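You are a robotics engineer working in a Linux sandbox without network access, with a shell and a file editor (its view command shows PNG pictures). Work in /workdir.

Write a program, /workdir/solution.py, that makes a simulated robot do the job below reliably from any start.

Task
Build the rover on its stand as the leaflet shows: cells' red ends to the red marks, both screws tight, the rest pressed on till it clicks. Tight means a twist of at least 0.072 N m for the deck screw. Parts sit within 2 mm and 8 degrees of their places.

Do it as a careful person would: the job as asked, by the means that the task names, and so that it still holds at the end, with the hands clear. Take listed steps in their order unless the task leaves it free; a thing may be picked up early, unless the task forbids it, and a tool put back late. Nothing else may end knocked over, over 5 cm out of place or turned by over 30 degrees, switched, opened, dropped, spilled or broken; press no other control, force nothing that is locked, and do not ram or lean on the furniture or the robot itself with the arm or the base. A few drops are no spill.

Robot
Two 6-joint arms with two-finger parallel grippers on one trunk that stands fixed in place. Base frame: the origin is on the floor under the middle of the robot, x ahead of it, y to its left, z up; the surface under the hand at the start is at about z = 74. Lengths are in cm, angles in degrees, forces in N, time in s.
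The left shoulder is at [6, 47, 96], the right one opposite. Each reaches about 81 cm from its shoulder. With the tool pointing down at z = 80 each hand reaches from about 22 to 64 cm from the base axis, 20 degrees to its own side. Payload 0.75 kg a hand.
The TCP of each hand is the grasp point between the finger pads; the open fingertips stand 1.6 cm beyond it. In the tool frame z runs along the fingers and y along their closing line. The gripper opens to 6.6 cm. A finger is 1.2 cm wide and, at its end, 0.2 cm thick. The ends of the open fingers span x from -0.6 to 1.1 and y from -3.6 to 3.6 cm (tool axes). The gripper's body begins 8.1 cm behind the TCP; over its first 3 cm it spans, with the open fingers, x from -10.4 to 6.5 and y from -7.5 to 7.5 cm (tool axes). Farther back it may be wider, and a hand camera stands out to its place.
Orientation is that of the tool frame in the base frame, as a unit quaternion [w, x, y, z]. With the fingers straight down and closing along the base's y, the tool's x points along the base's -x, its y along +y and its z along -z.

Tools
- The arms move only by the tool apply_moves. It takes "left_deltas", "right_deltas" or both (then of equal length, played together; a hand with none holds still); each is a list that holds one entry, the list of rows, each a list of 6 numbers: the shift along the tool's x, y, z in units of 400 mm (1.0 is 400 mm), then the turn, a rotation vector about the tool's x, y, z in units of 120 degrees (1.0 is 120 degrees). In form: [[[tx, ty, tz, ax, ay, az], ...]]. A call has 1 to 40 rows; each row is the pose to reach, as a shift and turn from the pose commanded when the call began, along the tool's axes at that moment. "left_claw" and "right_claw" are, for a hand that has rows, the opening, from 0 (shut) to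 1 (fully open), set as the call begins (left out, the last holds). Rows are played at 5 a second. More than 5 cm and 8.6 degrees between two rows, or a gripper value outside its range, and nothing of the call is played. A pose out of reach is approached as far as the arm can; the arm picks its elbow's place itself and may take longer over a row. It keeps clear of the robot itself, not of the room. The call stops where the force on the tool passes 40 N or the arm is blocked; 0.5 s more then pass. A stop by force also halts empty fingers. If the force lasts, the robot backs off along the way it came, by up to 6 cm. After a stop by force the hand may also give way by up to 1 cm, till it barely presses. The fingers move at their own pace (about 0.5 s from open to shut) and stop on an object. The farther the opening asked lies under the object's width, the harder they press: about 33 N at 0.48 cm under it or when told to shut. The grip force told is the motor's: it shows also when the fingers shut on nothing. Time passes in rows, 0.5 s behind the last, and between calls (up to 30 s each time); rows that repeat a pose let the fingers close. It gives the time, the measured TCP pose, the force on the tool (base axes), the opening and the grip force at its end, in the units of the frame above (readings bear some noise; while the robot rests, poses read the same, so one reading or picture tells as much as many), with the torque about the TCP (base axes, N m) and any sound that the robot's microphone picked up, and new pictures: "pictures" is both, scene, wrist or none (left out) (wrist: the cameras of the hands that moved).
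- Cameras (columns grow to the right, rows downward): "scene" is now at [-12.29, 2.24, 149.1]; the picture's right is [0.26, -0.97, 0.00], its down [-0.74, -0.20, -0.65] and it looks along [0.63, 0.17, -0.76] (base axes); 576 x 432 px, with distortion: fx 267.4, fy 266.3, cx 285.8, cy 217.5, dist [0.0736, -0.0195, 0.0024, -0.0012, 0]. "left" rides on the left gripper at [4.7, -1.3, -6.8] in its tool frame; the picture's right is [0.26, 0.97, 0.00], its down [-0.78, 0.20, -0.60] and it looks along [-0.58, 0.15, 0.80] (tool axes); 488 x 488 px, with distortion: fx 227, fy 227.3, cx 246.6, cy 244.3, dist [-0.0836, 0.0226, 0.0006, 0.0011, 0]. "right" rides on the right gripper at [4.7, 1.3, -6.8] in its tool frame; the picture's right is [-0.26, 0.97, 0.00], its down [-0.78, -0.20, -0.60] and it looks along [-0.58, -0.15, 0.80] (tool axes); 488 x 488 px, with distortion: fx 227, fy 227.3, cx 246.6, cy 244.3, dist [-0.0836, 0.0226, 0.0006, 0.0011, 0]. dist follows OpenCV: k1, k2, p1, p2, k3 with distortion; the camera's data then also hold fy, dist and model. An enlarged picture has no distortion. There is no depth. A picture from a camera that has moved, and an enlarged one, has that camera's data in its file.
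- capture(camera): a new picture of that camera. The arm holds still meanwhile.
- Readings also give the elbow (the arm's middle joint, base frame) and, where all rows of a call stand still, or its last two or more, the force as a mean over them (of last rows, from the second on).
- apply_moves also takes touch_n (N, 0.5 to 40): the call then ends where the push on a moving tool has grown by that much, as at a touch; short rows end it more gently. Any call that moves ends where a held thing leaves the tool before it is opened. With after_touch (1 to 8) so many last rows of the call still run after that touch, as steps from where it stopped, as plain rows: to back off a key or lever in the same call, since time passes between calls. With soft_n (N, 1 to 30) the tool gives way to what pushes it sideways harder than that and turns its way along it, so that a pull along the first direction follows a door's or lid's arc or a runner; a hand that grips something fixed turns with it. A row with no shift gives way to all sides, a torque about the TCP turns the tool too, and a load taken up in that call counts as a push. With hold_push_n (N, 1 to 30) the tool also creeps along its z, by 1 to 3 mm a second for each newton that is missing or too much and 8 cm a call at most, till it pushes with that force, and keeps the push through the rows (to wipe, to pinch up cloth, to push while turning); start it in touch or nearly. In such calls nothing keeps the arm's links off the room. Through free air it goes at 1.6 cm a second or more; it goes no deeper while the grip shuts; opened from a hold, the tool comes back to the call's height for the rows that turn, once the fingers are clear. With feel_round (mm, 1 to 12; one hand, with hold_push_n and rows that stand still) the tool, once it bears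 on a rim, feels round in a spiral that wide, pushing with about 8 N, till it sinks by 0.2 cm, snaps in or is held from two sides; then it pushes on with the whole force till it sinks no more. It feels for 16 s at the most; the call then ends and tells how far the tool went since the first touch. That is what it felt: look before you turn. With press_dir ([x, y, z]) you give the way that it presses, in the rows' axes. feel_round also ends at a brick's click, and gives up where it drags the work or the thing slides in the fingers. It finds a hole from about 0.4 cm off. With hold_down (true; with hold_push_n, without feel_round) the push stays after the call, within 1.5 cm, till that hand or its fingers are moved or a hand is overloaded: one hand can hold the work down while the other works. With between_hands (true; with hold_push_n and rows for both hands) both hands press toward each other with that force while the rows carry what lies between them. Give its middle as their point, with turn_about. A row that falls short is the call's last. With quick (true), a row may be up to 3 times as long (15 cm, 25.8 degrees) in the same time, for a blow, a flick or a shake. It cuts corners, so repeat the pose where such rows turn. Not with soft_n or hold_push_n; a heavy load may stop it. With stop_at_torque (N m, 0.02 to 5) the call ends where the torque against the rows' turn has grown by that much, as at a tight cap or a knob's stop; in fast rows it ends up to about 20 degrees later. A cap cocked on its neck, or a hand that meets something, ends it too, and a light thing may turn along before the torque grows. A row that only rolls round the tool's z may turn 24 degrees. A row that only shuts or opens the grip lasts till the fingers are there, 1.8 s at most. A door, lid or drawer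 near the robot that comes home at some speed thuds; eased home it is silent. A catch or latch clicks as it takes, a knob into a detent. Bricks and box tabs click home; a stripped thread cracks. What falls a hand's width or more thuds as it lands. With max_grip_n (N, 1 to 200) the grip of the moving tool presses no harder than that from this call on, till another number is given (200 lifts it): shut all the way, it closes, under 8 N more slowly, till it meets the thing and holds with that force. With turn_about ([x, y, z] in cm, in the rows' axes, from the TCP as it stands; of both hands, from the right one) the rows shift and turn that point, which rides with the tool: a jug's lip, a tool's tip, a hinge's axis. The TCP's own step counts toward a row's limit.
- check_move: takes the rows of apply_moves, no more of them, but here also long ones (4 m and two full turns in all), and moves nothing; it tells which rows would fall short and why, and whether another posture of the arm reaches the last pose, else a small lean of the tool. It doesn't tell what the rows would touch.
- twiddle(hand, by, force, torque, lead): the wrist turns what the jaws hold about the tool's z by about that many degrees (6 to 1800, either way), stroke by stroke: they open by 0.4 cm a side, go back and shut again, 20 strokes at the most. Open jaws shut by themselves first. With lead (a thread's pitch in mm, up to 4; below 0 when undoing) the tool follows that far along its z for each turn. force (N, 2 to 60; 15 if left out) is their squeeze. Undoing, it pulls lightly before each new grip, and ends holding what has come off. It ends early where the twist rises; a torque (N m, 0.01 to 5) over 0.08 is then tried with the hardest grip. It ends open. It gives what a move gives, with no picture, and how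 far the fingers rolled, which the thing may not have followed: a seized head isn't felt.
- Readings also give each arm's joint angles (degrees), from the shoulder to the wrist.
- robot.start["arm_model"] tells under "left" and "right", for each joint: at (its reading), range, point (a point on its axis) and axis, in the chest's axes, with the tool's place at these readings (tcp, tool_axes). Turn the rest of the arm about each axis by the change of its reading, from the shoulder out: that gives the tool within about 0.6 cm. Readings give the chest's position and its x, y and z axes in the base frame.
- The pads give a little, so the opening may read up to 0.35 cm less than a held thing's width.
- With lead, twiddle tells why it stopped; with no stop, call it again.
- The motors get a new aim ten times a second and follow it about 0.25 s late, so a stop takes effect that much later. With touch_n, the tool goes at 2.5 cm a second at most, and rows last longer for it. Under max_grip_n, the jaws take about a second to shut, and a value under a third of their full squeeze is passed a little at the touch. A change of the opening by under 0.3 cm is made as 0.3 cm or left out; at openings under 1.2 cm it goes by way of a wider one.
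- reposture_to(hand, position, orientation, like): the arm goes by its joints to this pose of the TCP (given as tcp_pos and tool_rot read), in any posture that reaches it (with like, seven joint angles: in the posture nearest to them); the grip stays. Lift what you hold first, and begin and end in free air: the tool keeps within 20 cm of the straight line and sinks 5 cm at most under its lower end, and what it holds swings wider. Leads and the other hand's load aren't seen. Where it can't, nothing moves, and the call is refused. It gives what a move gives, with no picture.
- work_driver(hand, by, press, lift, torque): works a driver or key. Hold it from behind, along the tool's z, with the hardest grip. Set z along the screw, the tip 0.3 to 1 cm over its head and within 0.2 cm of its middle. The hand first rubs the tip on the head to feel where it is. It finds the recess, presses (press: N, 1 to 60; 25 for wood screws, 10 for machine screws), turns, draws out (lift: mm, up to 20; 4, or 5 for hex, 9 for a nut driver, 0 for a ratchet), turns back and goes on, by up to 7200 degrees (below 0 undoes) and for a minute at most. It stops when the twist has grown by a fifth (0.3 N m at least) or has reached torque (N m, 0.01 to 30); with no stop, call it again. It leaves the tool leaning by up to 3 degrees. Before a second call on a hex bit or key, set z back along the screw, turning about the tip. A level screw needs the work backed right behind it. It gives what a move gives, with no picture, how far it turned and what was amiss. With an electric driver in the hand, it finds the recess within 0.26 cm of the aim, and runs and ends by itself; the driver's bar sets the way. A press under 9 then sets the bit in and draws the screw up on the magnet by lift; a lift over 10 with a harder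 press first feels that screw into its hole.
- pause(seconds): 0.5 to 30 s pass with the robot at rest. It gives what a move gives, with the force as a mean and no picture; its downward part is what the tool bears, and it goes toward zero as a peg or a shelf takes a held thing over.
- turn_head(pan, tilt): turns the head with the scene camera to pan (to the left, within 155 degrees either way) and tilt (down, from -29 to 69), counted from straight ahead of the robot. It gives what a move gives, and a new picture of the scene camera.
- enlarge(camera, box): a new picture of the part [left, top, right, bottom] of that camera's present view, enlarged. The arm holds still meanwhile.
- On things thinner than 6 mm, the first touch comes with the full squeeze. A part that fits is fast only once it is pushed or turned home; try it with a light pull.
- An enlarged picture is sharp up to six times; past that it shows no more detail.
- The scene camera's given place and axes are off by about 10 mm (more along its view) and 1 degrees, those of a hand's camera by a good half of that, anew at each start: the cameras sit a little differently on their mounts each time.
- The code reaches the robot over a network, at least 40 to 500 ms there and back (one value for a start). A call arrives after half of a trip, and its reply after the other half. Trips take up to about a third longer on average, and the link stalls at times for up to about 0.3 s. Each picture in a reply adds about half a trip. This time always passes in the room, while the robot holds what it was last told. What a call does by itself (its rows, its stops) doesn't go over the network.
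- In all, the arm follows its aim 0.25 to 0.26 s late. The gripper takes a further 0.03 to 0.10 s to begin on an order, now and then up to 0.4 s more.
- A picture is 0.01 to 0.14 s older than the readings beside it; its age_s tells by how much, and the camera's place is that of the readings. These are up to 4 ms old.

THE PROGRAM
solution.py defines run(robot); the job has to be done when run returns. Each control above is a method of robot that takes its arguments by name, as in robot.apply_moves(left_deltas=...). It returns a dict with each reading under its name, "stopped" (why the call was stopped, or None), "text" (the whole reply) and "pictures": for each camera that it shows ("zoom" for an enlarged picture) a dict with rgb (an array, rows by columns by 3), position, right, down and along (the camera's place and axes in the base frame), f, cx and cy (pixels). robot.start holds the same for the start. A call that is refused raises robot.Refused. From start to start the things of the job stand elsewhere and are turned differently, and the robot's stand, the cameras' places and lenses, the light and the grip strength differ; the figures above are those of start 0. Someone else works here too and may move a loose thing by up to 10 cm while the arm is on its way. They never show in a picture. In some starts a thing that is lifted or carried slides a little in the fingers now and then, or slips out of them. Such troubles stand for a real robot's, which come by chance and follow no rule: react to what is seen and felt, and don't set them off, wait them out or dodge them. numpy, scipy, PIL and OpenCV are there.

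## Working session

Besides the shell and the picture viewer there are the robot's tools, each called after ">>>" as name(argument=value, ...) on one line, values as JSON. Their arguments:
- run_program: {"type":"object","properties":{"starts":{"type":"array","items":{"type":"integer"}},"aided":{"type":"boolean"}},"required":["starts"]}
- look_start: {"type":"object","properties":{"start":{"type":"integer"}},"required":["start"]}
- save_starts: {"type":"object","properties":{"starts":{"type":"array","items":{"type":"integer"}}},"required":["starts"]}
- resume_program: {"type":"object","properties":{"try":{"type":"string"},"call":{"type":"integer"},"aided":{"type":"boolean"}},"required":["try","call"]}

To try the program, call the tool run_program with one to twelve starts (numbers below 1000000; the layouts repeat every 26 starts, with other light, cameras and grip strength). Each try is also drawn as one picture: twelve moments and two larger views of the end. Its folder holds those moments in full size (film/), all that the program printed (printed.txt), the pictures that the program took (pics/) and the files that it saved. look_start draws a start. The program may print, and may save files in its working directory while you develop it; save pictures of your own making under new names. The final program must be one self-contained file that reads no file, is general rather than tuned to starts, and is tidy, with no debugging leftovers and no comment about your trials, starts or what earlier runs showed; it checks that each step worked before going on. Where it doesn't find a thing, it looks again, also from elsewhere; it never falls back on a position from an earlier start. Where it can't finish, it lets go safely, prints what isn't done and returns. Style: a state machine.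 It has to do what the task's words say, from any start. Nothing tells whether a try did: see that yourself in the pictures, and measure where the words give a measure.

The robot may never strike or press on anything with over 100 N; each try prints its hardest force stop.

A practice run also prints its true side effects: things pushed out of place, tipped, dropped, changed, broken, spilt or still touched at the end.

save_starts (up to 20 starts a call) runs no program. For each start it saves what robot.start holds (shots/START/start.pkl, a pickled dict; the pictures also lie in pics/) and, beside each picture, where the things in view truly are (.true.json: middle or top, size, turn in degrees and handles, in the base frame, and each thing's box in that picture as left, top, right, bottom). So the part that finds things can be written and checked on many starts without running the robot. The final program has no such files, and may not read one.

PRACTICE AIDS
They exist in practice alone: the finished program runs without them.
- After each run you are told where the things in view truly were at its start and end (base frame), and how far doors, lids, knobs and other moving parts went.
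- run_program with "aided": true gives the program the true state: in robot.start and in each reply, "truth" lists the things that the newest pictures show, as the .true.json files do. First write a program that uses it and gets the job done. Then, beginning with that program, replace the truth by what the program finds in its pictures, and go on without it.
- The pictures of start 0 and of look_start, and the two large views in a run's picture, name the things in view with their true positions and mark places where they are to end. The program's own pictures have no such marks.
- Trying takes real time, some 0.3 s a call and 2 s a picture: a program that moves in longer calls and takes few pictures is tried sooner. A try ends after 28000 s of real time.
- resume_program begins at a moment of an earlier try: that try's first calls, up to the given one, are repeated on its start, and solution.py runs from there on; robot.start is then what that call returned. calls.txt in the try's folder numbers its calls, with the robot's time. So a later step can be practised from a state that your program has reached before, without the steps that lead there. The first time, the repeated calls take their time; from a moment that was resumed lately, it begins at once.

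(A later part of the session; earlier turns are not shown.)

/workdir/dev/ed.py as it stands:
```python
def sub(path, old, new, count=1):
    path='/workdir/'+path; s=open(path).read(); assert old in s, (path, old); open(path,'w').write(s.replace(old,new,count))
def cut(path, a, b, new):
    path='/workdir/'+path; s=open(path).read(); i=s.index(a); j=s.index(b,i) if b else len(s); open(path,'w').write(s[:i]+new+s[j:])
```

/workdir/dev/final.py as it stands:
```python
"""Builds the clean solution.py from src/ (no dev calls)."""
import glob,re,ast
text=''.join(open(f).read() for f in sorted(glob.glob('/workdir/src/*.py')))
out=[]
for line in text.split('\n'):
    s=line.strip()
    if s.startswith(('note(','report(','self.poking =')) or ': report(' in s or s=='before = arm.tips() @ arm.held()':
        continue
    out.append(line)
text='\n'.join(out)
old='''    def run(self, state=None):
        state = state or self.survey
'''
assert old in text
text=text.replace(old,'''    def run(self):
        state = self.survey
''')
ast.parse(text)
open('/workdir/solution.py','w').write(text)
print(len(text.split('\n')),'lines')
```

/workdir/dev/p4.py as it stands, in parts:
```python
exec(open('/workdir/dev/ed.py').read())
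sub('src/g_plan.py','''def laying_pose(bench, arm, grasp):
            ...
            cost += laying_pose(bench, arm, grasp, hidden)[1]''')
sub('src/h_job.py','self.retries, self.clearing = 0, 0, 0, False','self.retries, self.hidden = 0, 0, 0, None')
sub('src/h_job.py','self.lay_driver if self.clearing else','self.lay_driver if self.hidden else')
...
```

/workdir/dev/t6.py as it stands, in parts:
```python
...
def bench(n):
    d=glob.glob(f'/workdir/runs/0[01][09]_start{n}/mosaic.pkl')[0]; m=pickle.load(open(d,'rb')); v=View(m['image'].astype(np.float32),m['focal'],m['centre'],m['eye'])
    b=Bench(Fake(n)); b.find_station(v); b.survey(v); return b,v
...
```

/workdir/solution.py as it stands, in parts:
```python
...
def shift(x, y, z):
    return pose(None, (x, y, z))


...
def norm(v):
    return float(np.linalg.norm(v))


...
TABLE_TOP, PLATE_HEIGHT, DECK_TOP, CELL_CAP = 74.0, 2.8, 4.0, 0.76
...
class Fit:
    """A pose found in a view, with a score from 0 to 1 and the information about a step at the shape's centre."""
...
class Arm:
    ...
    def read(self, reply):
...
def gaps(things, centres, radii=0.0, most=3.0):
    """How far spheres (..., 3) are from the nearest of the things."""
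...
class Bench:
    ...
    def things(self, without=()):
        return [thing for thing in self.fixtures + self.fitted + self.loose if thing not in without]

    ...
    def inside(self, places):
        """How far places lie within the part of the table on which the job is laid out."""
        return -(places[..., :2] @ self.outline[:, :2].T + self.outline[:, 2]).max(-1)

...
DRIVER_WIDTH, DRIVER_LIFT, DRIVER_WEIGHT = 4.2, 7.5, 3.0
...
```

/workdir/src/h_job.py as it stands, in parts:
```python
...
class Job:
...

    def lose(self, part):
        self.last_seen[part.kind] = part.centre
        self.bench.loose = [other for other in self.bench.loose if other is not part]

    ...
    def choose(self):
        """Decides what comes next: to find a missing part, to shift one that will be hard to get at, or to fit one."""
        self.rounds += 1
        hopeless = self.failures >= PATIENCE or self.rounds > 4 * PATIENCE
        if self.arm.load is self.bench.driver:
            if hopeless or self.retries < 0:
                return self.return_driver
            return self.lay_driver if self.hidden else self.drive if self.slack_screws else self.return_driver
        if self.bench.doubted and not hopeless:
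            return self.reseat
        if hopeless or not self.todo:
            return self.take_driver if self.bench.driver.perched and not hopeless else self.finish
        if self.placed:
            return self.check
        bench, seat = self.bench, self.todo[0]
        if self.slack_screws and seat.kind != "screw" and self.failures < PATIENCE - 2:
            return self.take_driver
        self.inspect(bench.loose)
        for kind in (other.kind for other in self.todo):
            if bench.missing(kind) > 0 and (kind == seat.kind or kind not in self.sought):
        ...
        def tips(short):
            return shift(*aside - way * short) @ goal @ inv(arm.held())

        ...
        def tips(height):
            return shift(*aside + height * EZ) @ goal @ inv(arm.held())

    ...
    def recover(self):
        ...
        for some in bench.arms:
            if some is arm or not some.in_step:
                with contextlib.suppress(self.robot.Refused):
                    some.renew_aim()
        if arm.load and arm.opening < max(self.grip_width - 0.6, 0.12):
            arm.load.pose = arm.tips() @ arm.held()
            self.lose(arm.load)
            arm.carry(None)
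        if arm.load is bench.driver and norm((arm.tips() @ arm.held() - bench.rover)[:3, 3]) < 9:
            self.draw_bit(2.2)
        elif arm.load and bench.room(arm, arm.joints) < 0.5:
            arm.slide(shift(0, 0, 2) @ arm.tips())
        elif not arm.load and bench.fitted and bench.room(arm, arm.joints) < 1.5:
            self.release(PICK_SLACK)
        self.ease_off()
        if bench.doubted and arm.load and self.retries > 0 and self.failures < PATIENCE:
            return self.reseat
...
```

```bash
cd /workdir; cp solution.py dev/solution_074_clean.py; python3 - <<'EOF'
exec(open('/workdir/dev/ed.py').read())
sub('src/h_job.py','''        if self.arm.load is self.bench.driver:
            if hopeless or self.retries < 0:''','''        if self.holds_driver():
            if hopeless or self.retries < 0:''')
sub('src/h_job.py','''return self.take_driver if self.bench.driver.perched and not hopeless else self.finish''','''return self.take_driver if not hopeless and self.bench.driver.perched else self.finish''')
sub('src/h_job.py','''        if arm.load is bench.driver and norm((arm.tips()''','''        if self.holds_driver() and norm((arm.tips()''')
sub('src/h_job.py','''    def lose(self, part):''','''    def holds_driver(self):
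        return self.arm.load is not None and self.arm.load is self.bench.driver

    def lose(self, part):''')
EOF
python3 dev/final.py; python3 dev/lint.py; diff dev/solution_074_clean.py solution.py
```

```text
3190 lines
undefined []
unused []
attrs never read []
longest line 136 [569, 831, 2319]
['                print(f"{state.__name__}: {trouble}")', '            print("Not done:", line)']
2433a2434,2436
>     def holds_driver(self):
>         return self.arm.load is not None and self.arm.load is self.bench.driver
> 
2507c2510
<         if self.arm.load is self.bench.driver:
---
>         if self.holds_driver():
2514c2517
<             return self.take_driver if self.bench.driver.perched and not hopeless else self.finish
---
>             return self.take_driver if not hopeless and self.bench.driver.perched else self.finish
3094c3097
<         if arm.load is bench.driver and norm((arm.tips() @ arm.held() - bench.rover)[:3, 3]) < 9:
---
>         if self.holds_driver() and norm((arm.tips() @ arm.held() - bench.rover)[:3, 3]) < 9:
```

```bash
cd /workdir; awk 'length>130{print NR": "length": "$0}' solution.py; grep -n -i -E "trial|earlier run|start [0-9]|debug|TODO[^ ]|hack|practice" solution.py | grep -v "self.todo" | head -20; sed -n 1,40p solution.py
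```

```text
569: 136: SCREW_STEPS = np.array([(0, 0, 0, 0, 0, 0), (0.1, 0, 0, 0, 0, 8), (0, 0.1, 0, 0, 0, -8), (-0.1, 0, 0, 0, 0, 8), (0, -0.1, 0, 0, 0, -8)])
831: 133:     return Fit(t, np.sqrt(on_edges * in_colour) - 0.5 * spill, on_edges, 0.006 * away @ prior @ away, information / 10, sketch.share)
2316: 132:     poses = np.concatenate([shift(x, y, TABLE_TOP + DRIVER_WIDTH / 2) @ turns for x in range(26, 56, 2) for y in range(-40, 41, 2)])
2319: 134:     room = np.minimum(gaps(bench.things([bench.driver]), axes, np.where(along > 8, 2.5, 1)).min(0), bench.inside(axes[5:]).min(0) + 2)
import contextlib
import functools
import heapq
import itertools

import cv2
import numpy as np
from numpy.lib.stride_tricks import sliding_window_view
from scipy import ndimage
from scipy.spatial import ConvexHull
from scipy.spatial.distance import cdist
from scipy.spatial.transform import Rotation

# Lengths are in cm, angles in degrees, poses are 4 x 4 matrices.

HANDS = ("left", "right")
EX, EY, EZ = np.eye(3)


def pose(rot=None, at=(0, 0, 0)):
    out = np.eye(4)
    if rot is not None:
        out[:3, :3] = rot
    out[:3, 3] = at
    return out


def turn(x, y, z):
    """The rotation matrix of a rotation vector."""
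    return cv2.Rodrigues(np.radians([x, y, z]))[0]


def rotvec(rot):
    return Rotation.from_matrix(rot[:3, :3]).as_rotvec(degrees=True)


def shift(x, y, z):
    return pose(None, (x, y, z))
```

```bash
cd /workdir; python3 - <<'EOF'
import glob
exec(open('/workdir/dev/ed.py').read())
def where(s):
    return [f[len('/workdir/'):] for f in glob.glob('/workdir/src/*.py') if s in open(f).read()][0]
def rep(a,b):
    sub(where(a),a,b)
rep('''SCREW_STEPS = np.array([(0, 0, 0, 0, 0, 0), (0.1, 0, 0, 0, 0, 8), (0, 0.1, 0, 0, 0, -8), (-0.1, 0, 0, 0, 0, 8), (0, -0.1, 0, 0, 0, -8)])''',
'''SCREW_STEPS = np.array([(0, 0, 0, 0, 0, 0), (0.1, 0, 0, 0, 0, 8), (0, 0.1, 0, 0, 0, -8),
                        (-0.1, 0, 0, 0, 0, 8), (0, -0.1, 0, 0, 0, -8)])''')
rep('''    return Fit(t, np.sqrt(on_edges * in_colour) - 0.5 * spill, on_edges, 0.006 * away @ prior @ away, information / 10, sketch.share)''',
'''    score = np.sqrt(on_edges * in_colour) - 0.5 * spill
    return Fit(t, score, on_edges, 0.006 * away @ prior @ away, information / 10, sketch.share)''')
rep('''    poses = np.concatenate([shift(x, y, TABLE_TOP + DRIVER_WIDTH / 2) @ turns for x in range(26, 56, 2) for y in range(-40, 41, 2)])''',
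'''    poses = np.concatenate([shift(x, y, TABLE_TOP + DRIVER_WIDTH / 2) @ turns
                            for x in range(26, 56, 2) for y in range(-40, 41, 2)])''')
rep('''    room = np.minimum(gaps(bench.things([bench.driver]), axes, np.where(along > 8, 2.5, 1)).min(0), bench.inside(axes[5:]).min(0) + 2)''',
'''    room = np.minimum(gaps(bench.things([bench.driver]), axes, np.where(along > 8, 2.5, 1)).min(0),
                      bench.inside(axes[5:]).min(0) + 2)''')
EOF
cp solution.py /tmp/prev.py; python3 dev/final.py; python3 dev/lint.py; diff /tmp/prev.py solution.py; sed -n 815,835p solution.py; python3 -c "import solution"
```

```text
3194 lines
undefined []
unused []
attrs never read []
longest line 130 []
['                print(f"{state.__name__}: {trouble}")', '            print("Not done:", line)']
569c569,570
< SCREW_STEPS = np.array([(0, 0, 0, 0, 0, 0), (0.1, 0, 0, 0, 0, 8), (0, 0.1, 0, 0, 0, -8), (-0.1, 0, 0, 0, 0, 8), (0, -0.1, 0, 0, 0, -8)])
---
> SCREW_STEPS = np.array([(0, 0, 0, 0, 0, 0), (0.1, 0, 0, 0, 0, 8), (0, 0.1, 0, 0, 0, -8),
>                         (-0.1, 0, 0, 0, 0, 8), (0, -0.1, 0, 0, 0, -8)])
831c832,833
<     return Fit(t, np.sqrt(on_edges * in_colour) - 0.5 * spill, on_edges, 0.006 * away @ prior @ away, information / 10, sketch.share)
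---
>     score = np.sqrt(on_edges * in_colour) - 0.5 * spill
>     return Fit(t, score, on_edges, 0.006 * away @ prior @ away, information / 10, sketch.share)
2316c2318,2319
<     poses = np.concatenate([shift(x, y, TABLE_TOP + DRIVER_WIDTH / 2) @ turns for x in range(26, 56, 2) for y in range(-40, 41, 2)])
---
>     poses = np.concatenate([shift(x, y, TABLE_TOP + DRIVER_WIDTH / 2) @ turns
>                             for x in range(26, 56, 2) for y in range(-40, 41, 2)])
2319c2322,2323
<     room = np.minimum(gaps(bench.things([bench.driver]), axes, np.where(along > 8, 2.5, 1)).min(0), bench.inside(axes[5:]).min(0) + 2)
---
>     room = np.minimum(gaps(bench.things([bench.driver]), axes, np.where(along > 8, 2.5, 1)).min(0),
>                       bench.inside(axes[5:]).min(0) + 2)
            offset, clear = sketch.match(view, view.pixels(points), radius)
            slopes = np.einsum("nk,nkj->nj", sketch.normal, pixel_rates(view, points, centre))
            pull, step = prior @ step_to(t, expected, shape.centre), np.zeros(6)
            for width in (radius, radius / 1.5, radius / 2, radius / 2):
                weight = clear / (1 + ((offset - slopes @ step) / width) ** 2) ** 2 * 3 / radius
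                information = slopes.T @ (slopes * weight[:, None])
                step = np.linalg.solve(information + prior, slopes.T @ (weight * offset) + pull)
            t = nudged(t, centre, step)
            if np.std(slopes @ step) < 0.06:
                break
    counts = np.where(sketch.inner == sketch.outer, 0.4, 1.0)
    on_edges = np.average(np.sqrt(clear) * np.exp(-((offset - slopes @ step) / 1.2) ** 2), weights=counts)
    in_colour = sketch.weights @ view.shows(sketch.spots, sketch.colours)
    rim = (sketch.outer < 0) & (sketch.behind < 0) & (sketch.inner != SHINY)
    beyond = (sketch.at + (2 + 0.2 * view.scale(centre)) * sketch.normal)[rim]
    spill = view.shows(beyond, sketch.inner[rim]).sum() / (rim.sum() + 10)
    away = step_to(t, expected, shape.centre)
    score = np.sqrt(on_edges * in_colour) - 0.5 * spill
    return Fit(t, score, on_edges, 0.006 * away @ prior @ away, information / 10, sketch.share)
```

>>> run_program(starts=[171,175,179,181])

```text
start 171: the program ran to its end; ended at 3159 s after 1223 calls; force stops 0; side effects: none; picture: runs/075_start171/film.png
truly, at the start (base frame, cm): gear motor middle [50.1, 2.7, 75.1], turned -180.0 degrees; gear motor middle [43.8, -20.5, 75.1], turned 168.0 degrees; battery cell middle [63.2, -3.3, 74.9], turned -166.0 degrees; battery cell middle [34.3, 22.5, 74.9], turned 72.0 degrees; rover deck middle [38.9, -27.3, 76.0], turned -90.0 degrees; motor clip middle [54.4, 20.7, 74.6], turned -136.0 degrees; motor clip middle [32.8, -13.1, 74.6], turned 92.0 degrees; front bumper middle [60.9, 28.6, 74.8], turned -154.0 degrees; deck screw middle [32.9, -2.7, 74.3], turned -122.0 degrees; deck screw middle [31.6, -34.8, 74.3], turned 166.0 degrees; rover controller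 middle [36.2, 31.8, 74.8], turned -109.0 degrees; motor shield middle [34.5, 9.9, 74.9], turned 132.0 degrees; sonar sensor middle [49.3, 32.4, 74.7], turned -72.0 degrees; lamp dome middle [62.8, -30.4, 74.6], turned -143.0 degrees; lamp dome middle [49.7, -28.4, 74.6], turned 112.0 degrees; rover antenna middle [62.2, 19.0, 74.8], turned 62.0 degrees
truly, at the end (base frame, cm): gear motor middle [51.4, -1.7, 77.9], turned -180.0 degrees; gear motor middle [51.5, -10.4, 77.9], turned 180.0 degrees; battery cell middle [46.5, -6.0, 77.7], turned 90.0 degrees; battery cell middle [43.3, -6.0, 77.7], turned -90.0 degrees; rover deck middle [47.7, -6.1, 80.8], turned -90.0 degrees; motor clip middle [49.7, -2.4, 78.2], turned 90.0 degrees; motor clip middle [49.6, -9.6, 78.2], turned 90.0 degrees; front bumper middle [40.6, -6.0, 77.6], turned -90.0 degrees; deck screw middle [54.1, -7.2, 80.3], turned -23.0 degrees; deck screw middle [41.3, -4.2, 80.4], turned -57.0 degrees; rover controller middle [48.3, -6.1, 81.6], turned -90.0 degrees; motor shield middle [48.0, -6.1, 82.7], turned 90.0 degrees; sonar sensor middle [42.4, -6.0, 82.4], turned -90.0 degrees; lamp dome middle [44.4, -4.0, 81.8], turned 178.0 degrees; lamp dome middle [44.3, -8.0, 81.8], turned -68.0 degrees; rover antenna middle [52.5, -6.1, 83.8], turned 129.0 degrees
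pick: the green dome is not where it was

start 175: the program ran to its end; ended at 2972 s after 1223 calls; force stops 0; side effects: none; picture: runs/075_start175/film.png
truly, at the start (base frame, cm): gear motor middle [34.8, 6.9, 75.1], turned 175.0 degrees; gear motor middle [30.4, -18.0, 75.1], turned 178.0 degrees; battery cell middle [27.3, 15.7, 75.3], turned -98.0 degrees; battery cell middle [52.6, 28.0, 74.9], turned 71.0 degrees; rover deck middle [44.0, -28.5, 76.0], turned 88.0 degrees; motor clip middle [52.1, 8.7, 74.6], turned -104.0 degrees; motor clip middle [24.4, 0.0, 74.6], turned -88.0 degrees; front bumper middle [44.3, 19.5, 74.8], turned -110.0 degrees; deck screw middle [40.7, -19.0, 74.3], turned -6.0 degrees; deck screw middle [33.2, -24.5, 74.4], turned -178.0 degrees; rover controller middle [33.4, 25.8, 74.8], turned 112.0 degrees; motor shield middle [34.8, 32.0, 74.9], turned 175.0 degrees; sonar sensor middle [53.5, 1.3, 74.7], turned 103.0 degrees; lamp dome middle [33.7, 2.1, 74.6], turned 131.0 degrees; lamp dome middle [25.4, -7.9, 74.6], turned -124.0 degrees; rover antenna middle [49.2, -6.8, 74.8], turned 167.0 degrees
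truly, at the end (base frame, cm): gear motor middle [41.5, -1.8, 77.9], turned 179.0 degrees; gear motor middle [41.4, -10.5, 77.9], turned 179.0 degrees; battery cell middle [33.4, -6.0, 77.7], turned -91.0 degrees; battery cell middle [36.4, -6.0, 77.7], turned 89.0 degrees; rover deck middle [37.7, -6.0, 80.8], turned -91.0 degrees; motor clip middle [39.7, -2.5, 78.2], turned 89.0 degrees; motor clip middle [39.6, -9.7, 78.2], turned 90.0 degrees; front bumper middle [30.6, -5.9, 77.6], turned -91.0 degrees; deck screw middle [44.1, -7.3, 80.3], turned 25.0 degrees; deck screw middle [31.3, -4.1, 80.4], turned -152.0 degrees; rover controller middle [38.3, -6.0, 81.6], turned -91.0 degrees; motor shield middle [38.0, -6.0, 82.7], turned -91.0 degrees; sonar sensor middle [32.4, -6.0, 82.4], turned -91.0 degrees; lamp dome middle [34.4, -4.0, 81.8], turned 67.0 degrees; lamp dome middle [34.3, -8.0, 81.8], turned -91.0 degrees; rover antenna middle [42.5, -6.1, 83.8], turned -36.0 degrees
choose: there is no way to bring the screw to its place
pick: the grip on the sonar is 0.0 cm wide, which doesn't fit
check: the wheel is not in its place
pick: the left arm was stopped: stopped in row 8 (left hand): the held thing left the tool; the commanded pose is now the measured one

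start 179: the program ran to its end; ended at 2565 s after 1070 calls; force stops 0; side effects: none; picture: runs/075_start179/film.png
truly, at the start (base frame, cm): gear motor middle [39.5, 16.1, 75.1], turned 161.0 degrees; gear motor middle [50.6, -5.9, 75.1], turned -163.0 degrees; battery cell middle [30.5, 24.4, 74.9], turned 80.0 degrees; battery cell middle [61.6, 18.7, 74.9], turned 121.0 degrees; rover deck middle [42.2, -18.5, 76.0], turned -90.0 degrees; motor clip middle [46.9, 37.2, 74.6], turned 89.0 degrees; motor clip middle [30.4, -4.9, 74.6], turned -7.0 degrees; front bumper middle [62.7, 30.3, 74.8], turned -79.0 degrees; deck screw middle [41.2, -8.1, 74.3], turned -151.0 degrees; deck screw middle [30.4, 5.3, 74.4], turned -168.0 degrees; rover controller middle [52.2, 29.8, 74.8], turned -49.0 degrees; motor shield middle [29.1, 11.7, 74.9], turned 59.0 degrees; sonar sensor middle [56.2, 37.7, 74.7], turned -179.0 degrees; lamp dome middle [59.1, -16.4, 74.6], turned -113.0 degrees; lamp dome middle [55.3, 3.1, 74.6], turned 149.0 degrees; rover antenna middle [37.2, 41.4, 74.8], turned 58.0 degrees
truly, at the end (base frame, cm): gear motor middle [46.5, 8.3, 77.9], turned 179.0 degrees; gear motor middle [46.4, -0.4, 77.9], turned 179.0 degrees; battery cell middle [41.5, 4.0, 77.7], turned 89.0 degrees; battery cell middle [38.4, 4.0, 77.7], turned -91.0 degrees; rover deck middle [42.7, 3.9, 80.8], turned -91.0 degrees; motor clip middle [44.7, 7.5, 78.2], turned 90.0 degrees; motor clip middle [44.6, 0.3, 78.2], turned 89.0 degrees; front bumper middle [35.6, 4.0, 77.6], turned -91.0 degrees; deck screw middle [49.1, 2.8, 80.3], turned -15.0 degrees; deck screw middle [36.3, 5.8, 80.4], turned -147.0 degrees; rover controller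 middle [43.3, 3.9, 81.6], turned -91.0 degrees; motor shield middle [43.0, 3.9, 82.7], turned -91.0 degrees; sonar sensor middle [37.4, 4.0, 82.4], turned -90.0 degrees; lamp dome middle [39.3, 5.9, 81.8], turned 96.0 degrees; lamp dome middle [39.3, 1.9, 81.8], turned -71.0 degrees; rover antenna middle [47.5, 3.9, 83.8], turned 83.0 degrees
pick: the motor is not where it was
pick: the grip on the sonar is 4.83 cm wide, which doesn't fit

start 181: the program ran to its end; ended at 2386 s after 1096 calls; force stops 0; side effects: none; picture: runs/075_start181/film.png
truly, at the start (base frame, cm): gear motor middle [39.8, 17.9, 75.1], turned -174.0 degrees; gear motor middle [42.9, -9.2, 75.1], turned 180.0 degrees; battery cell middle [58.1, 23.7, 74.9], turned -106.0 degrees; battery cell middle [33.6, 19.0, 74.9], turned 93.0 degrees; rover deck middle [44.9, -17.3, 75.9], turned 86.0 degrees; motor clip middle [33.3, 28.8, 74.6], turned -130.0 degrees; motor clip middle [61.9, 3.8, 74.6], turned 172.0 degrees; front bumper middle [52.5, 30.0, 74.8], turned -95.0 degrees; deck screw middle [49.0, -7.0, 74.3], turned -112.0 degrees; rover controller middle [72.1, 21.7, 74.8], turned 96.0 degrees; motor shield middle [36.6, 39.7, 74.9], turned -152.0 degrees; sonar sensor middle [75.7, 32.3, 74.7], turned -175.0 degrees; lamp dome middle [32.9, 3.7, 74.6], turned -17.0 degrees; lamp dome middle [33.1, -5.1, 74.6], turned 77.0 degrees; rover antenna middle [59.2, 38.1, 74.8], turned -57.0 degrees; rover wheel middle [60.4, 10.7, 77.0], turned -168.0 degrees
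truly, at the end (base frame, cm): gear motor middle [51.5, 8.2, 77.9], turned 179.0 degrees; gear motor middle [51.3, -0.4, 77.9], turned 179.0 degrees; battery cell middle [46.4, 4.0, 77.7], turned 89.0 degrees; battery cell middle [43.3, 4.1, 77.7], turned -92.0 degrees; rover deck middle [47.7, 4.0, 80.8], turned -91.0 degrees; motor clip middle [49.5, 0.3, 78.2], turned 89.0 degrees; motor clip middle [49.7, 7.5, 78.2], turned 90.0 degrees; front bumper middle [40.6, 4.1, 77.6], turned -91.0 degrees; deck screw middle [41.2, 5.9, 80.4], turned -94.0 degrees; deck screw middle [54.1, 2.8, 80.3], turned -107.0 degrees; rover controller middle [48.3, 4.0, 81.6], turned -91.0 degrees; motor shield middle [48.0, 4.0, 82.7], turned -91.0 degrees; sonar sensor middle [42.4, 4.0, 82.4], turned -91.0 degrees; lamp dome middle [44.3, 6.0, 81.8], turned 114.0 degrees; lamp dome middle [44.3, 2.0, 81.8], turned -74.0 degrees; rover antenna middle [52.5, 3.9, 83.8], turned 66.0 degrees
```

```bash
cd /workdir; python3 dev/end.py 075; for d in runs/075_*; do echo $d; cat $d/printed.txt; grep -c -i snap $d/calls.txt; done; cat dev/end.py; tail -3 runs/075_start175/calls.txt
```

```text
runs/075_start171
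pick: the green dome is not where it was
0
runs/075_start175
choose: there is no way to bring the screw to its place
pick: the grip on the sonar is 0.0 cm wide, which doesn't fit
check: the wheel is not in its place
pick: the left arm was stopped: stopped in row 8 (left hand): the held thing left the tool; the commanded pose is now the measured one
0
runs/075_start179
pick: the motor is not where it was
pick: the grip on the sonar is 4.83 cm wide, which doesn't fit
0
runs/075_start181
0
import sys,glob,cv2,numpy as np,re
ims=[]
for run in sorted(glob.glob(f'/workdir/runs/{sys.argv[1]}_start*')):
    fs=sorted(glob.glob(run+'/pics/*.png')+glob.glob(run+'/pics/*.jpg'),key=lambda f:int(re.findall(r'/(\d+)_[a-z]+\.',f)[-1]))
    if fs: ims.append(cv2.putText(cv2.resize(cv2.imread(fs[-1]),(490,490)),run.split('/')[-1],(5,480),0,.7,(0,0,255),2))
cv2.imwrite('/workdir/v/a.png',np.hstack(ims))
1221 2966.6 s apply_moves
1222 2966.9 s enlarge
1223 2972.4 s apply_moves
```

View /workdir/v/a.png

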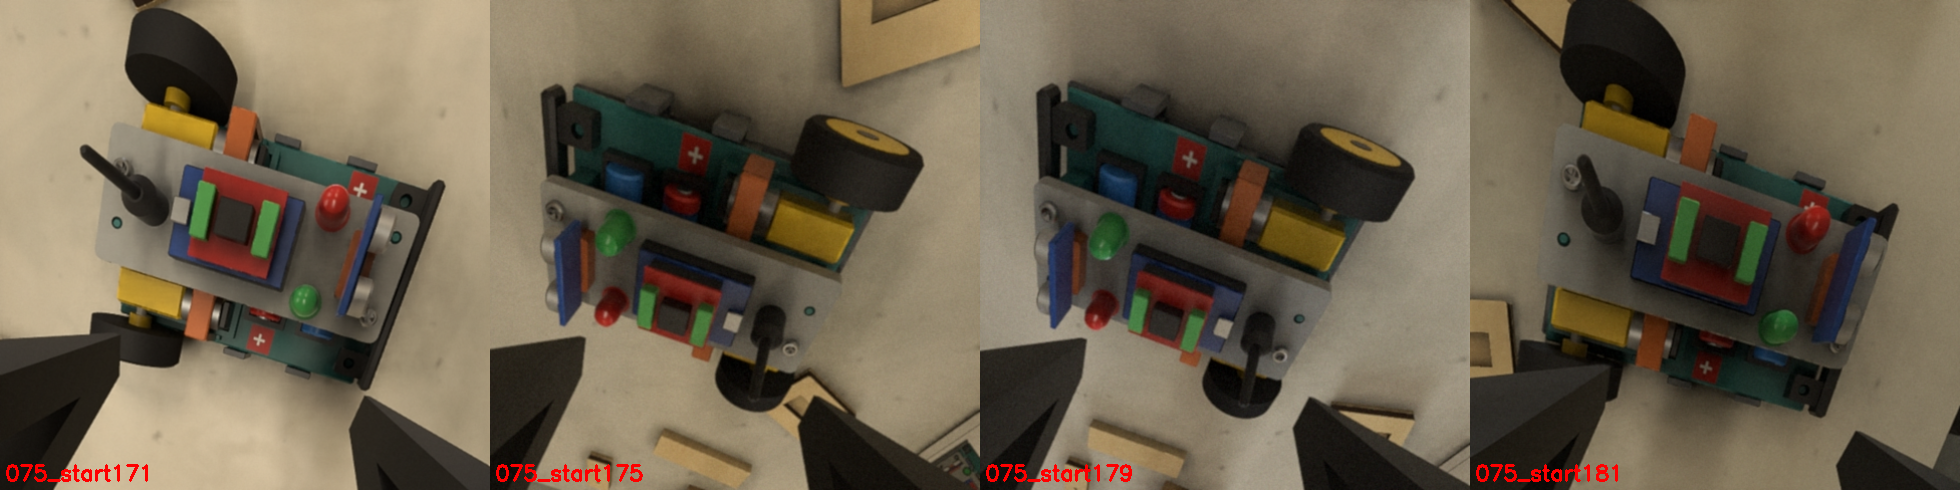

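View /workdir/runs/075_start175/film.png

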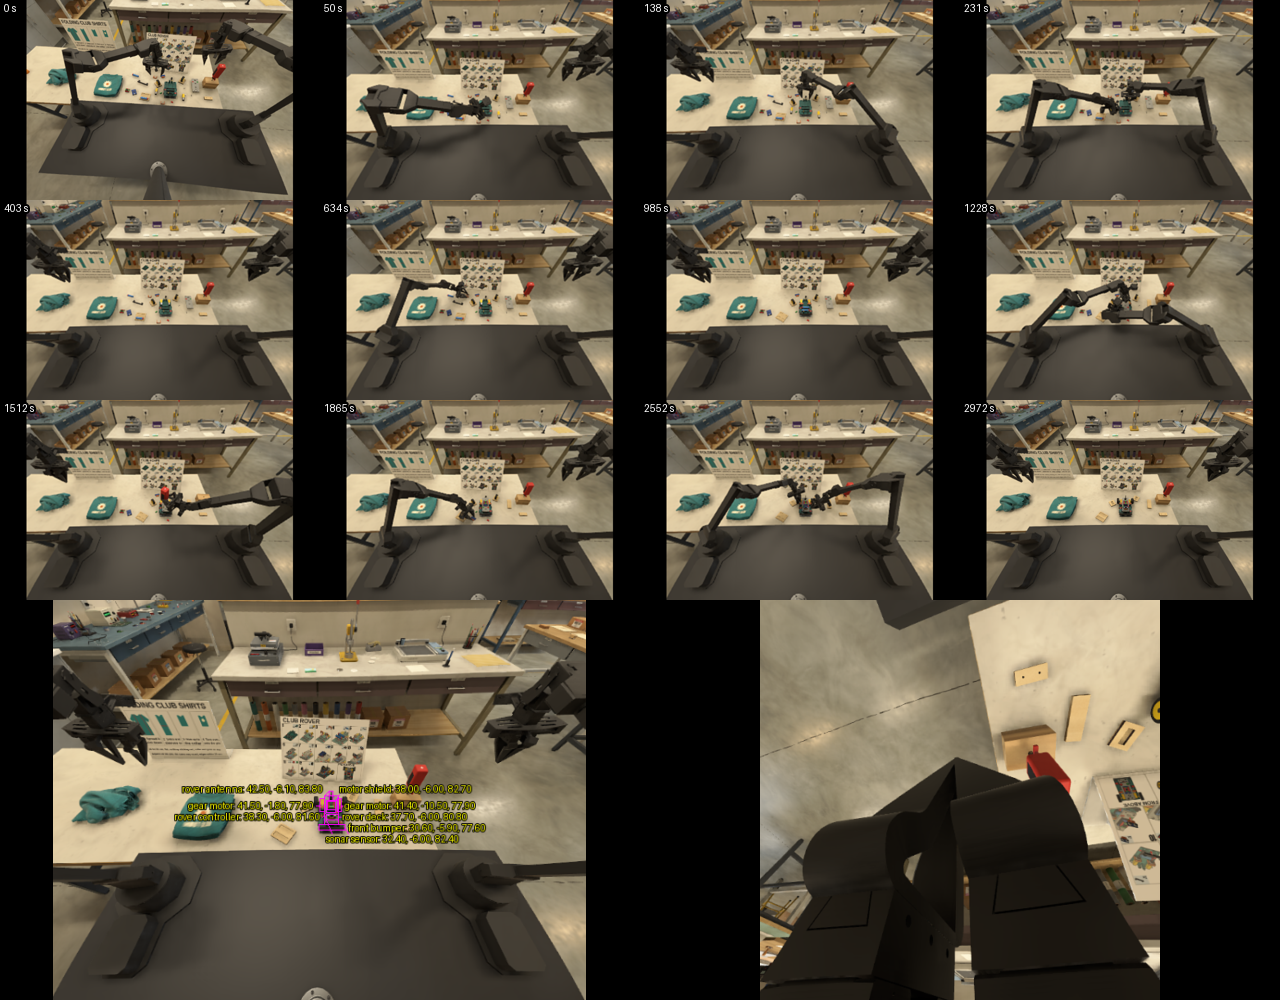

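```bash
cd /workdir; ls runs/075_start175 runs/075_start175/film; ls runs/075_start175/pics | wc -l; ls runs/075_start175/pics | sort -n | tail -90 | grep png | tr '\n' ' '; df -h /workdir | tail -1
```

```text
runs/075_start175:
calls.txt
film
film.png
pics
printed.txt
solution.py

runs/075_start175/film:
00_0s.png
01_50s.png
02_138s.png
03_231s.png
04_403s.png
05_634s.png
06_985s.png
07_1228s.png
08_1512s.png
09_1865s.png
10_2552s.png
11_2972s.png
616
1055_zoom.png 1057_zoom.png 1066_zoom.png 1083_zoom.png 1085_zoom.png 1091_zoom.png 1093_zoom.png 1094_zoom.png 1096_zoom.png 1103_zoom.png 1127_zoom.png 1135_zoom.png 1145_zoom.png 1150_zoom.png 1153_zoom.png 1155_zoom.png 1157_zoom.png 1167_zoom.png 1169_zoom.png 1171_zoom.png 1173_zoom.png 1175_zoom.png 1177_zoom.png 1187_zoom.png 1190_zoom.png 1195_zoom.png 1197_zoom.png 1199_zoom.png 1209_zoom.png 1211_zoom.png 1212_zoom.png 1214_zoom.png 1220_zoom.png 1231_zoom.png 1241_zoom.png 1242_zoom.png 1247_zoom.png 1248_zoom.png 1251_zoom.png 1252_zoom.png 1254_zoom.png 1256_zoom.png 1262_zoom.png 1276_zoom.png 1293_zoom.png /dev/vda        252G   37G   45G  45% /
```

```bash
cd /workdir; python3 - <<'EOF'
import glob,cv2,numpy as np,re
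fs=sorted(glob.glob('/workdir/runs/075_start175/pics/*.png'),key=lambda f:int(re.findall(r'/(\d+)_[a-z]+\.',f)[-1]))
fs=fs[-60:]
ims=[cv2.putText(cv2.resize(cv2.imread(f),(190,190)),f.split('/')[-1][:4],(3,15),0,.5,(0,0,255),1) for f in fs]
cv2.imwrite('/workdir/v/b.png',np.vstack([np.hstack(ims[i:i+10]) for i in range(0,60,10)]))
EOF
```

```text
(no output)
```

View /workdir/v/b.png

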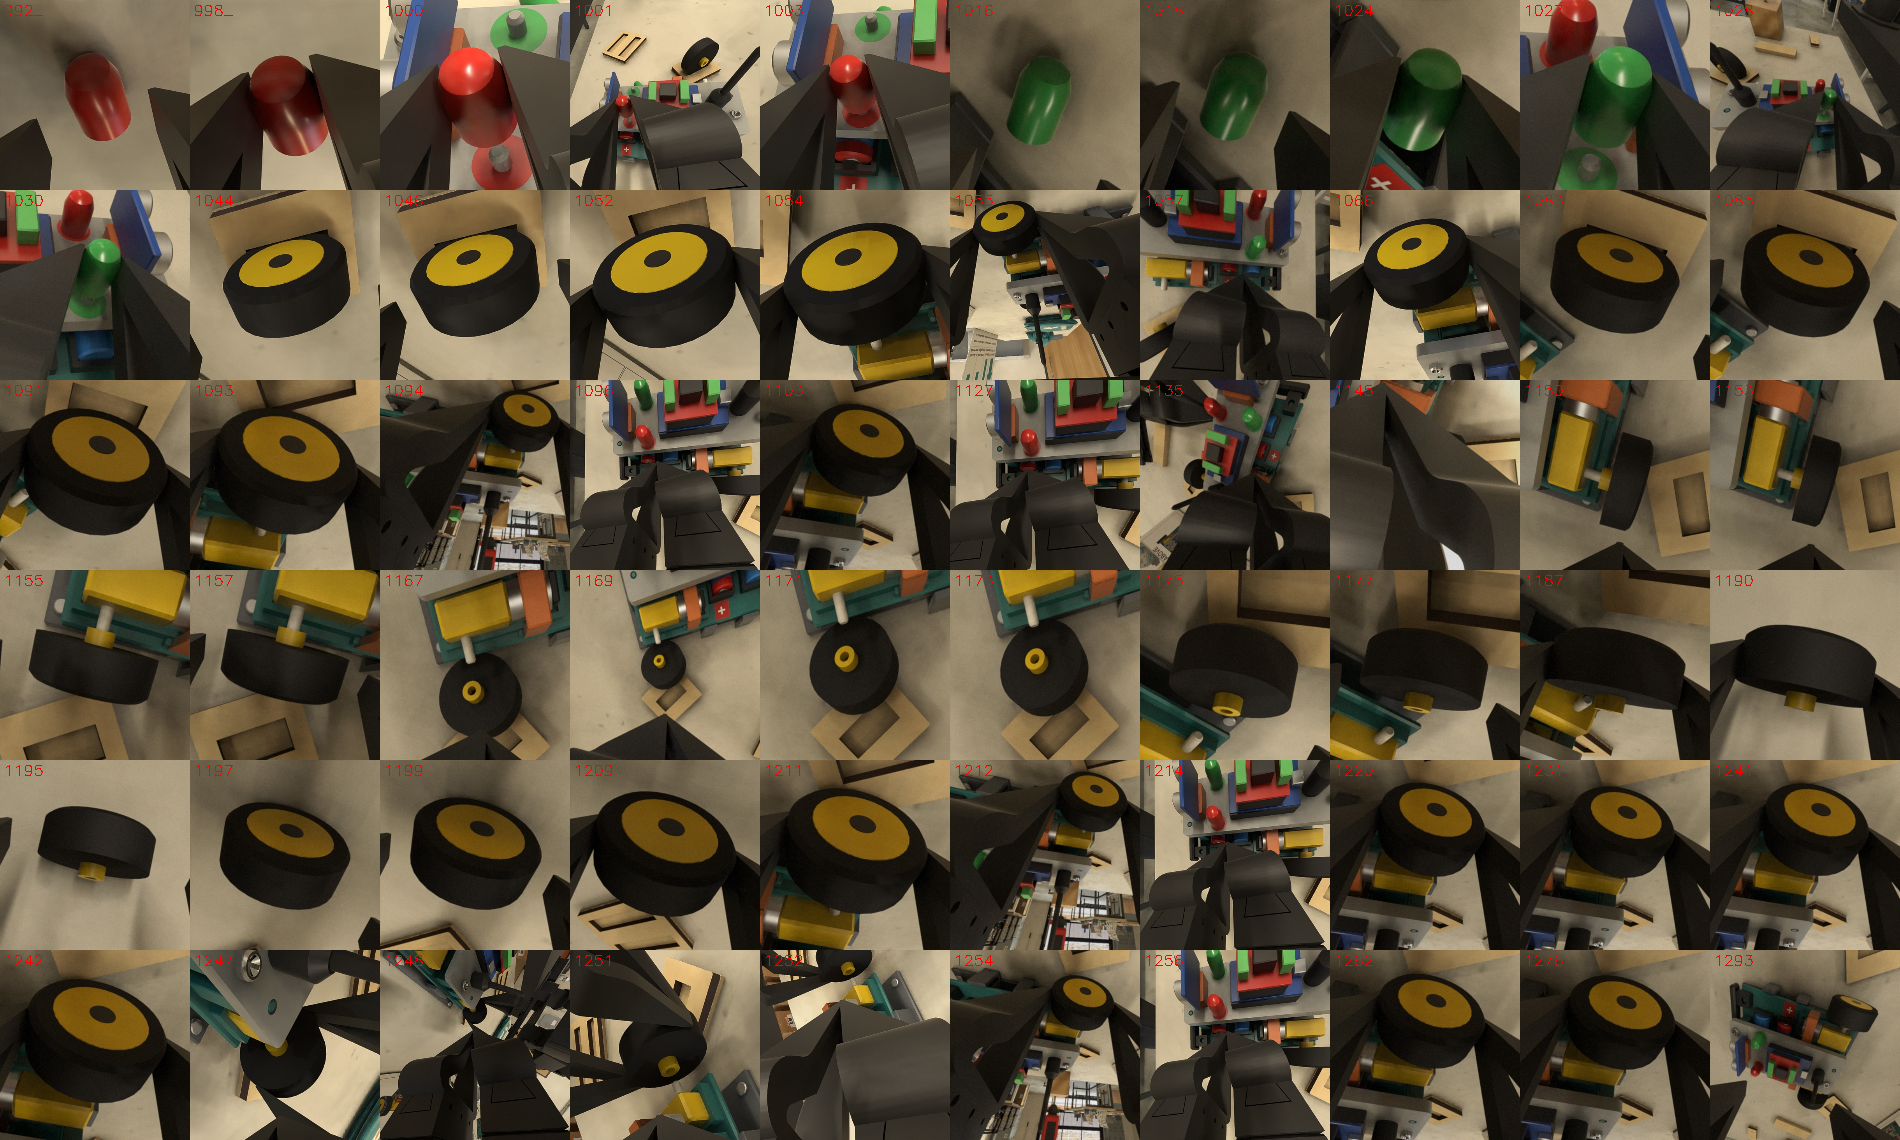

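>>> run_program(starts=[173,176,177,178])

```text
start 173: the program ran to its end; ended at 3086 s after 1413 calls; force stops 2, the hardest at 40 N; side effects: none; picture: runs/076_start173/film.png
truly, at the start (base frame, cm): gear motor middle [49.2, 24.3, 75.1], turned 144.0 degrees; gear motor middle [45.6, 1.9, 75.1], turned 177.0 degrees; battery cell middle [56.8, 49.3, 74.9], turned -68.0 degrees; battery cell middle [40.5, 37.2, 75.3], turned -105.0 degrees; rover deck middle [46.2, -8.3, 76.0], turned -86.0 degrees; motor clip middle [35.7, 49.8, 74.6], turned 58.0 degrees; motor clip middle [64.3, 17.0, 74.6], turned 96.0 degrees; front bumper middle [51.4, 40.2, 74.8], turned -90.0 degrees; deck screw middle [31.9, -17.9, 74.4], turned 8.0 degrees; rover controller middle [49.3, 50.0, 74.8], turned -90.0 degrees; motor shield middle [71.5, 41.8, 74.9], turned 1.0 degrees; sonar sensor middle [63.2, 37.3, 74.7], turned -112.0 degrees; lamp dome middle [32.9, -6.9, 74.6], turned -100.0 degrees; lamp dome middle [61.0, 9.6, 74.6], turned -175.0 degrees; rover antenna middle [35.4, 20.6, 74.8], turned 143.0 degrees; rover wheel middle [60.7, 24.0, 77.0], turned 174.0 degrees
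truly, at the end (base frame, cm): gear motor middle [51.5, 18.2, 77.9], turned 179.0 degrees; gear motor middle [51.2, 9.5, 77.9], turned 179.0 degrees; battery cell middle [46.4, 14.0, 77.7], turned 89.0 degrees; battery cell middle [43.3, 14.0, 77.7], turned -91.0 degrees; rover deck middle [47.7, 14.0, 80.8], turned -91.0 degrees; motor clip middle [49.5, 10.3, 78.2], turned 88.0 degrees; motor clip middle [49.6, 17.5, 78.2], turned 89.0 degrees; front bumper middle [40.5, 14.1, 77.6], turned -91.0 degrees; deck screw middle [54.1, 12.7, 80.3], turned -108.0 degrees; deck screw middle [41.2, 15.9, 80.4], turned -89.0 degrees; rover controller middle [48.3, 13.9, 81.6], turned -91.0 degrees; motor shield middle [48.0, 13.9, 82.7], turned -91.0 degrees; sonar sensor middle [42.4, 14.0, 82.4], turned -91.0 degrees; lamp dome middle [44.3, 16.0, 81.8], turned 82.0 degrees; lamp dome middle [44.2, 12.0, 81.8], turned 122.0 degrees; rover antenna middle [52.5, 13.9, 83.8], turned 82.0 degrees
set_down: the right arm was stopped: stopped in row 13 (right hand): the held thing left the tool; the commanded pose is now the measured one
carry: the left arm was stopped: stopped in row 16 (left hand): the held thing left the tool; the commanded pose is now the measured one
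drive: the right arm was stopped: stopped in row 5 (left hand): the force on the tool passed its limit at 40 N (the readings are from after the stop); the commanded pose is now the measured one
drive: something blocks the right arm
return_driver: the right arm was stopped: stopped in row 9 (right hand): the force on the tool passed its limit at 40 N (the readings are from after the stop); the commanded pose is now the measured one
insert: something blocks the right arm
pick: the red dome is not where it was

start 176: the program ran to its end; ended at 2598 s after 1190 calls; force stops 0; side effects: none; picture: runs/076_start176/film.png
truly, at the start (base frame, cm): gear motor middle [42.9, 3.3, 75.1], turned -178.0 degrees; gear motor middle [41.8, -18.2, 75.1], turned -158.0 degrees; battery cell middle [73.4, 24.6, 74.9], turned 103.0 degrees; battery cell middle [34.8, 7.7, 74.9], turned 59.0 degrees; rover deck middle [33.0, -26.3, 76.0], turned 95.0 degrees; motor clip middle [58.8, 0.2, 74.6], turned -90.0 degrees; motor clip middle [65.8, -32.7, 74.6], turned -38.0 degrees; front bumper middle [53.1, 19.5, 74.8], turned -79.0 degrees; deck screw middle [61.1, -8.7, 74.4], turned 30.0 degrees; rover controller middle [34.4, 17.8, 74.8], turned 169.0 degrees; motor shield middle [40.6, 27.5, 74.9], turned -15.0 degrees; sonar sensor middle [57.3, -17.0, 74.7], turned -153.0 degrees; lamp dome middle [61.0, -4.1, 74.6], turned 36.0 degrees; lamp dome middle [51.2, -18.3, 74.6], turned -63.0 degrees; rover antenna middle [58.9, 19.5, 74.8], turned 75.0 degrees; rover wheel middle [50.9, 8.0, 77.0], turned -179.0 degrees
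truly, at the end (base frame, cm): gear motor middle [51.5, -1.8, 77.9], turned 179.0 degrees; gear motor middle [51.4, -10.5, 77.9], turned 179.0 degrees; battery cell middle [43.4, -6.0, 77.7], turned -91.0 degrees; battery cell middle [46.4, -6.0, 77.7], turned 89.0 degrees; rover deck middle [47.7, -6.1, 80.8], turned -91.0 degrees; motor clip middle [49.6, -9.7, 78.2], turned 89.0 degrees; motor clip middle [49.7, -2.5, 78.2], turned 89.0 degrees; front bumper middle [40.6, -6.0, 77.6], turned -91.0 degrees; deck screw middle [41.3, -4.2, 80.4], turned -102.0 degrees; deck screw middle [54.1, -7.2, 80.3], turned 16.0 degrees; rover controller middle [48.3, -6.1, 81.6], turned -91.0 degrees; motor shield middle [48.0, -6.1, 82.7], turned -91.0 degrees; sonar sensor middle [42.4, -6.0, 82.4], turned -91.0 degrees; lamp dome middle [44.4, -4.0, 81.8], turned 80.0 degrees; lamp dome middle [44.3, -8.0, 81.8], turned -84.0 degrees; rover antenna middle [52.5, -6.1, 83.8], turned 98.0 degrees
pick: the right arm can't reach
carry: the right arm was stopped: stopped in row 14 (right hand): the held thing left the tool; the commanded pose is now the measured one
pick: the grip on the sonar is 0.0 cm wide, which doesn't fit

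start 177: the program ran to its end; ended at 2510 s after 1170 calls; force stops 0; side effects: none; picture: runs/076_start177/film.png
truly, at the start (base frame, cm): gear motor middle [42.7, 17.7, 75.1], turned 159.0 degrees; gear motor middle [34.2, -8.3, 75.1], turned -176.0 degrees; battery cell middle [38.8, 35.9, 74.9], turned 91.0 degrees; battery cell middle [51.3, 12.7, 74.9], turned 175.0 degrees; rover deck middle [46.4, -19.7, 76.0], turned -84.0 degrees; motor clip middle [33.8, 10.6, 74.6], turned 67.0 degrees; motor clip middle [62.5, -8.6, 74.6], turned 89.0 degrees; front bumper middle [76.2, 28.4, 74.8], turned -163.0 degrees; deck screw middle [33.9, -18.4, 74.3], turned -54.0 degrees; deck screw middle [38.6, -4.0, 74.4], turned -148.0 degrees; rover controller middle [51.0, 31.8, 74.8], turned -170.0 degrees; motor shield middle [50.3, 39.5, 74.9], turned -172.0 degrees; sonar sensor middle [60.2, 9.0, 74.7], turned -1.0 degrees; lamp dome middle [50.3, -32.2, 74.6], turned -76.0 degrees; lamp dome middle [61.7, 13.5, 74.6], turned -108.0 degrees; rover antenna middle [34.3, 1.4, 74.8], turned 4.0 degrees
truly, at the end (base frame, cm): gear motor middle [51.5, 8.2, 77.9], turned 179.0 degrees; gear motor middle [51.4, -0.4, 77.9], turned 179.0 degrees; battery cell middle [46.4, 4.0, 77.7], turned 89.0 degrees; battery cell middle [43.3, 3.9, 77.7], turned -91.0 degrees; rover deck middle [47.7, 3.9, 80.8], turned -91.0 degrees; motor clip middle [49.7, 7.5, 78.2], turned 89.0 degrees; motor clip middle [49.6, 0.3, 78.2], turned 89.0 degrees; front bumper middle [40.6, 4.0, 77.6], turned -91.0 degrees; deck screw middle [41.3, 5.8, 80.4], turned -84.0 degrees; deck screw middle [54.1, 2.8, 80.3], turned -12.0 degrees; rover controller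 middle [48.3, 3.9, 81.6], turned -91.0 degrees; motor shield middle [48.0, 3.9, 82.7], turned 89.0 degrees; sonar sensor middle [42.4, 4.0, 82.4], turned -91.0 degrees; lamp dome middle [44.3, 6.0, 81.8], turned 82.0 degrees; lamp dome middle [44.3, 2.0, 81.8], turned -35.0 degrees; rover antenna middle [52.5, 3.9, 83.8], turned 54.0 degrees
pick: the bumper is not where it was
pick: the grip on the sonar is 4.83 cm wide, which doesn't fit
pick: the wheel is not where it was

start 178: the program ran to its end; ended at 2555 s after 1177 calls; force stops 0; side effects: none; picture: runs/076_start178/film.png
truly, at the start (base frame, cm): gear motor middle [29.9, -4.8, 75.1], turned -174.0 degrees; gear motor middle [34.5, -28.0, 75.1], turned 177.0 degrees; battery cell middle [29.2, 10.8, 74.9], turned -75.0 degrees; battery cell middle [53.8, 12.0, 74.9], turned 180.0 degrees; rover deck middle [51.8, -32.8, 75.6], turned -65.0 degrees; motor clip middle [55.7, 26.5, 74.6], turned 41.0 degrees; motor clip middle [54.9, -10.5, 74.6], turned 24.0 degrees; front bumper middle [46.7, 12.8, 74.8], turned -89.0 degrees; deck screw middle [30.1, -16.8, 74.4], turned -138.0 degrees; rover controller middle [40.3, 26.2, 74.8], turned 34.0 degrees; motor shield middle [61.6, 14.8, 74.9], turned -108.0 degrees; sonar sensor middle [48.5, 27.1, 74.7], turned -23.0 degrees; lamp dome middle [30.3, -12.8, 74.6], turned -133.0 degrees; lamp dome middle [63.7, -40.8, 74.6], turned -101.0 degrees; rover antenna middle [39.2, 19.1, 74.8], turned -46.0 degrees; rover wheel middle [53.1, -0.3, 77.0], turned 149.0 degrees
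truly, at the end (base frame, cm): gear motor middle [46.4, -6.7, 77.9], turned 180.0 degrees; gear motor middle [46.5, -15.4, 77.9], turned -180.0 degrees; battery cell middle [41.5, -11.1, 77.7], turned 90.0 degrees; battery cell middle [38.4, -11.0, 77.7], turned -90.0 degrees; rover deck middle [42.8, -11.0, 80.8], turned -90.0 degrees; motor clip middle [44.6, -14.7, 78.2], turned 90.0 degrees; motor clip middle [44.6, -7.5, 78.2], turned -90.0 degrees; front bumper middle [35.6, -11.1, 77.6], turned -90.0 degrees; deck screw middle [49.1, -12.2, 80.3], turned 69.0 degrees; deck screw middle [36.2, -9.3, 80.4], turned -87.0 degrees; rover controller middle [43.4, -11.0, 81.6], turned -90.0 degrees; motor shield middle [43.1, -11.0, 82.7], turned -90.0 degrees; sonar sensor middle [37.5, -11.0, 82.4], turned -90.0 degrees; lamp dome middle [39.4, -9.0, 81.8], turned 36.0 degrees; lamp dome middle [39.4, -13.0, 81.8], turned -87.0 degrees; rover antenna middle [47.6, -11.0, 83.8], turned 100.0 degrees
```

```bash
cd /workdir; python3 dev/end.py 076
```

```text
(no output)
```

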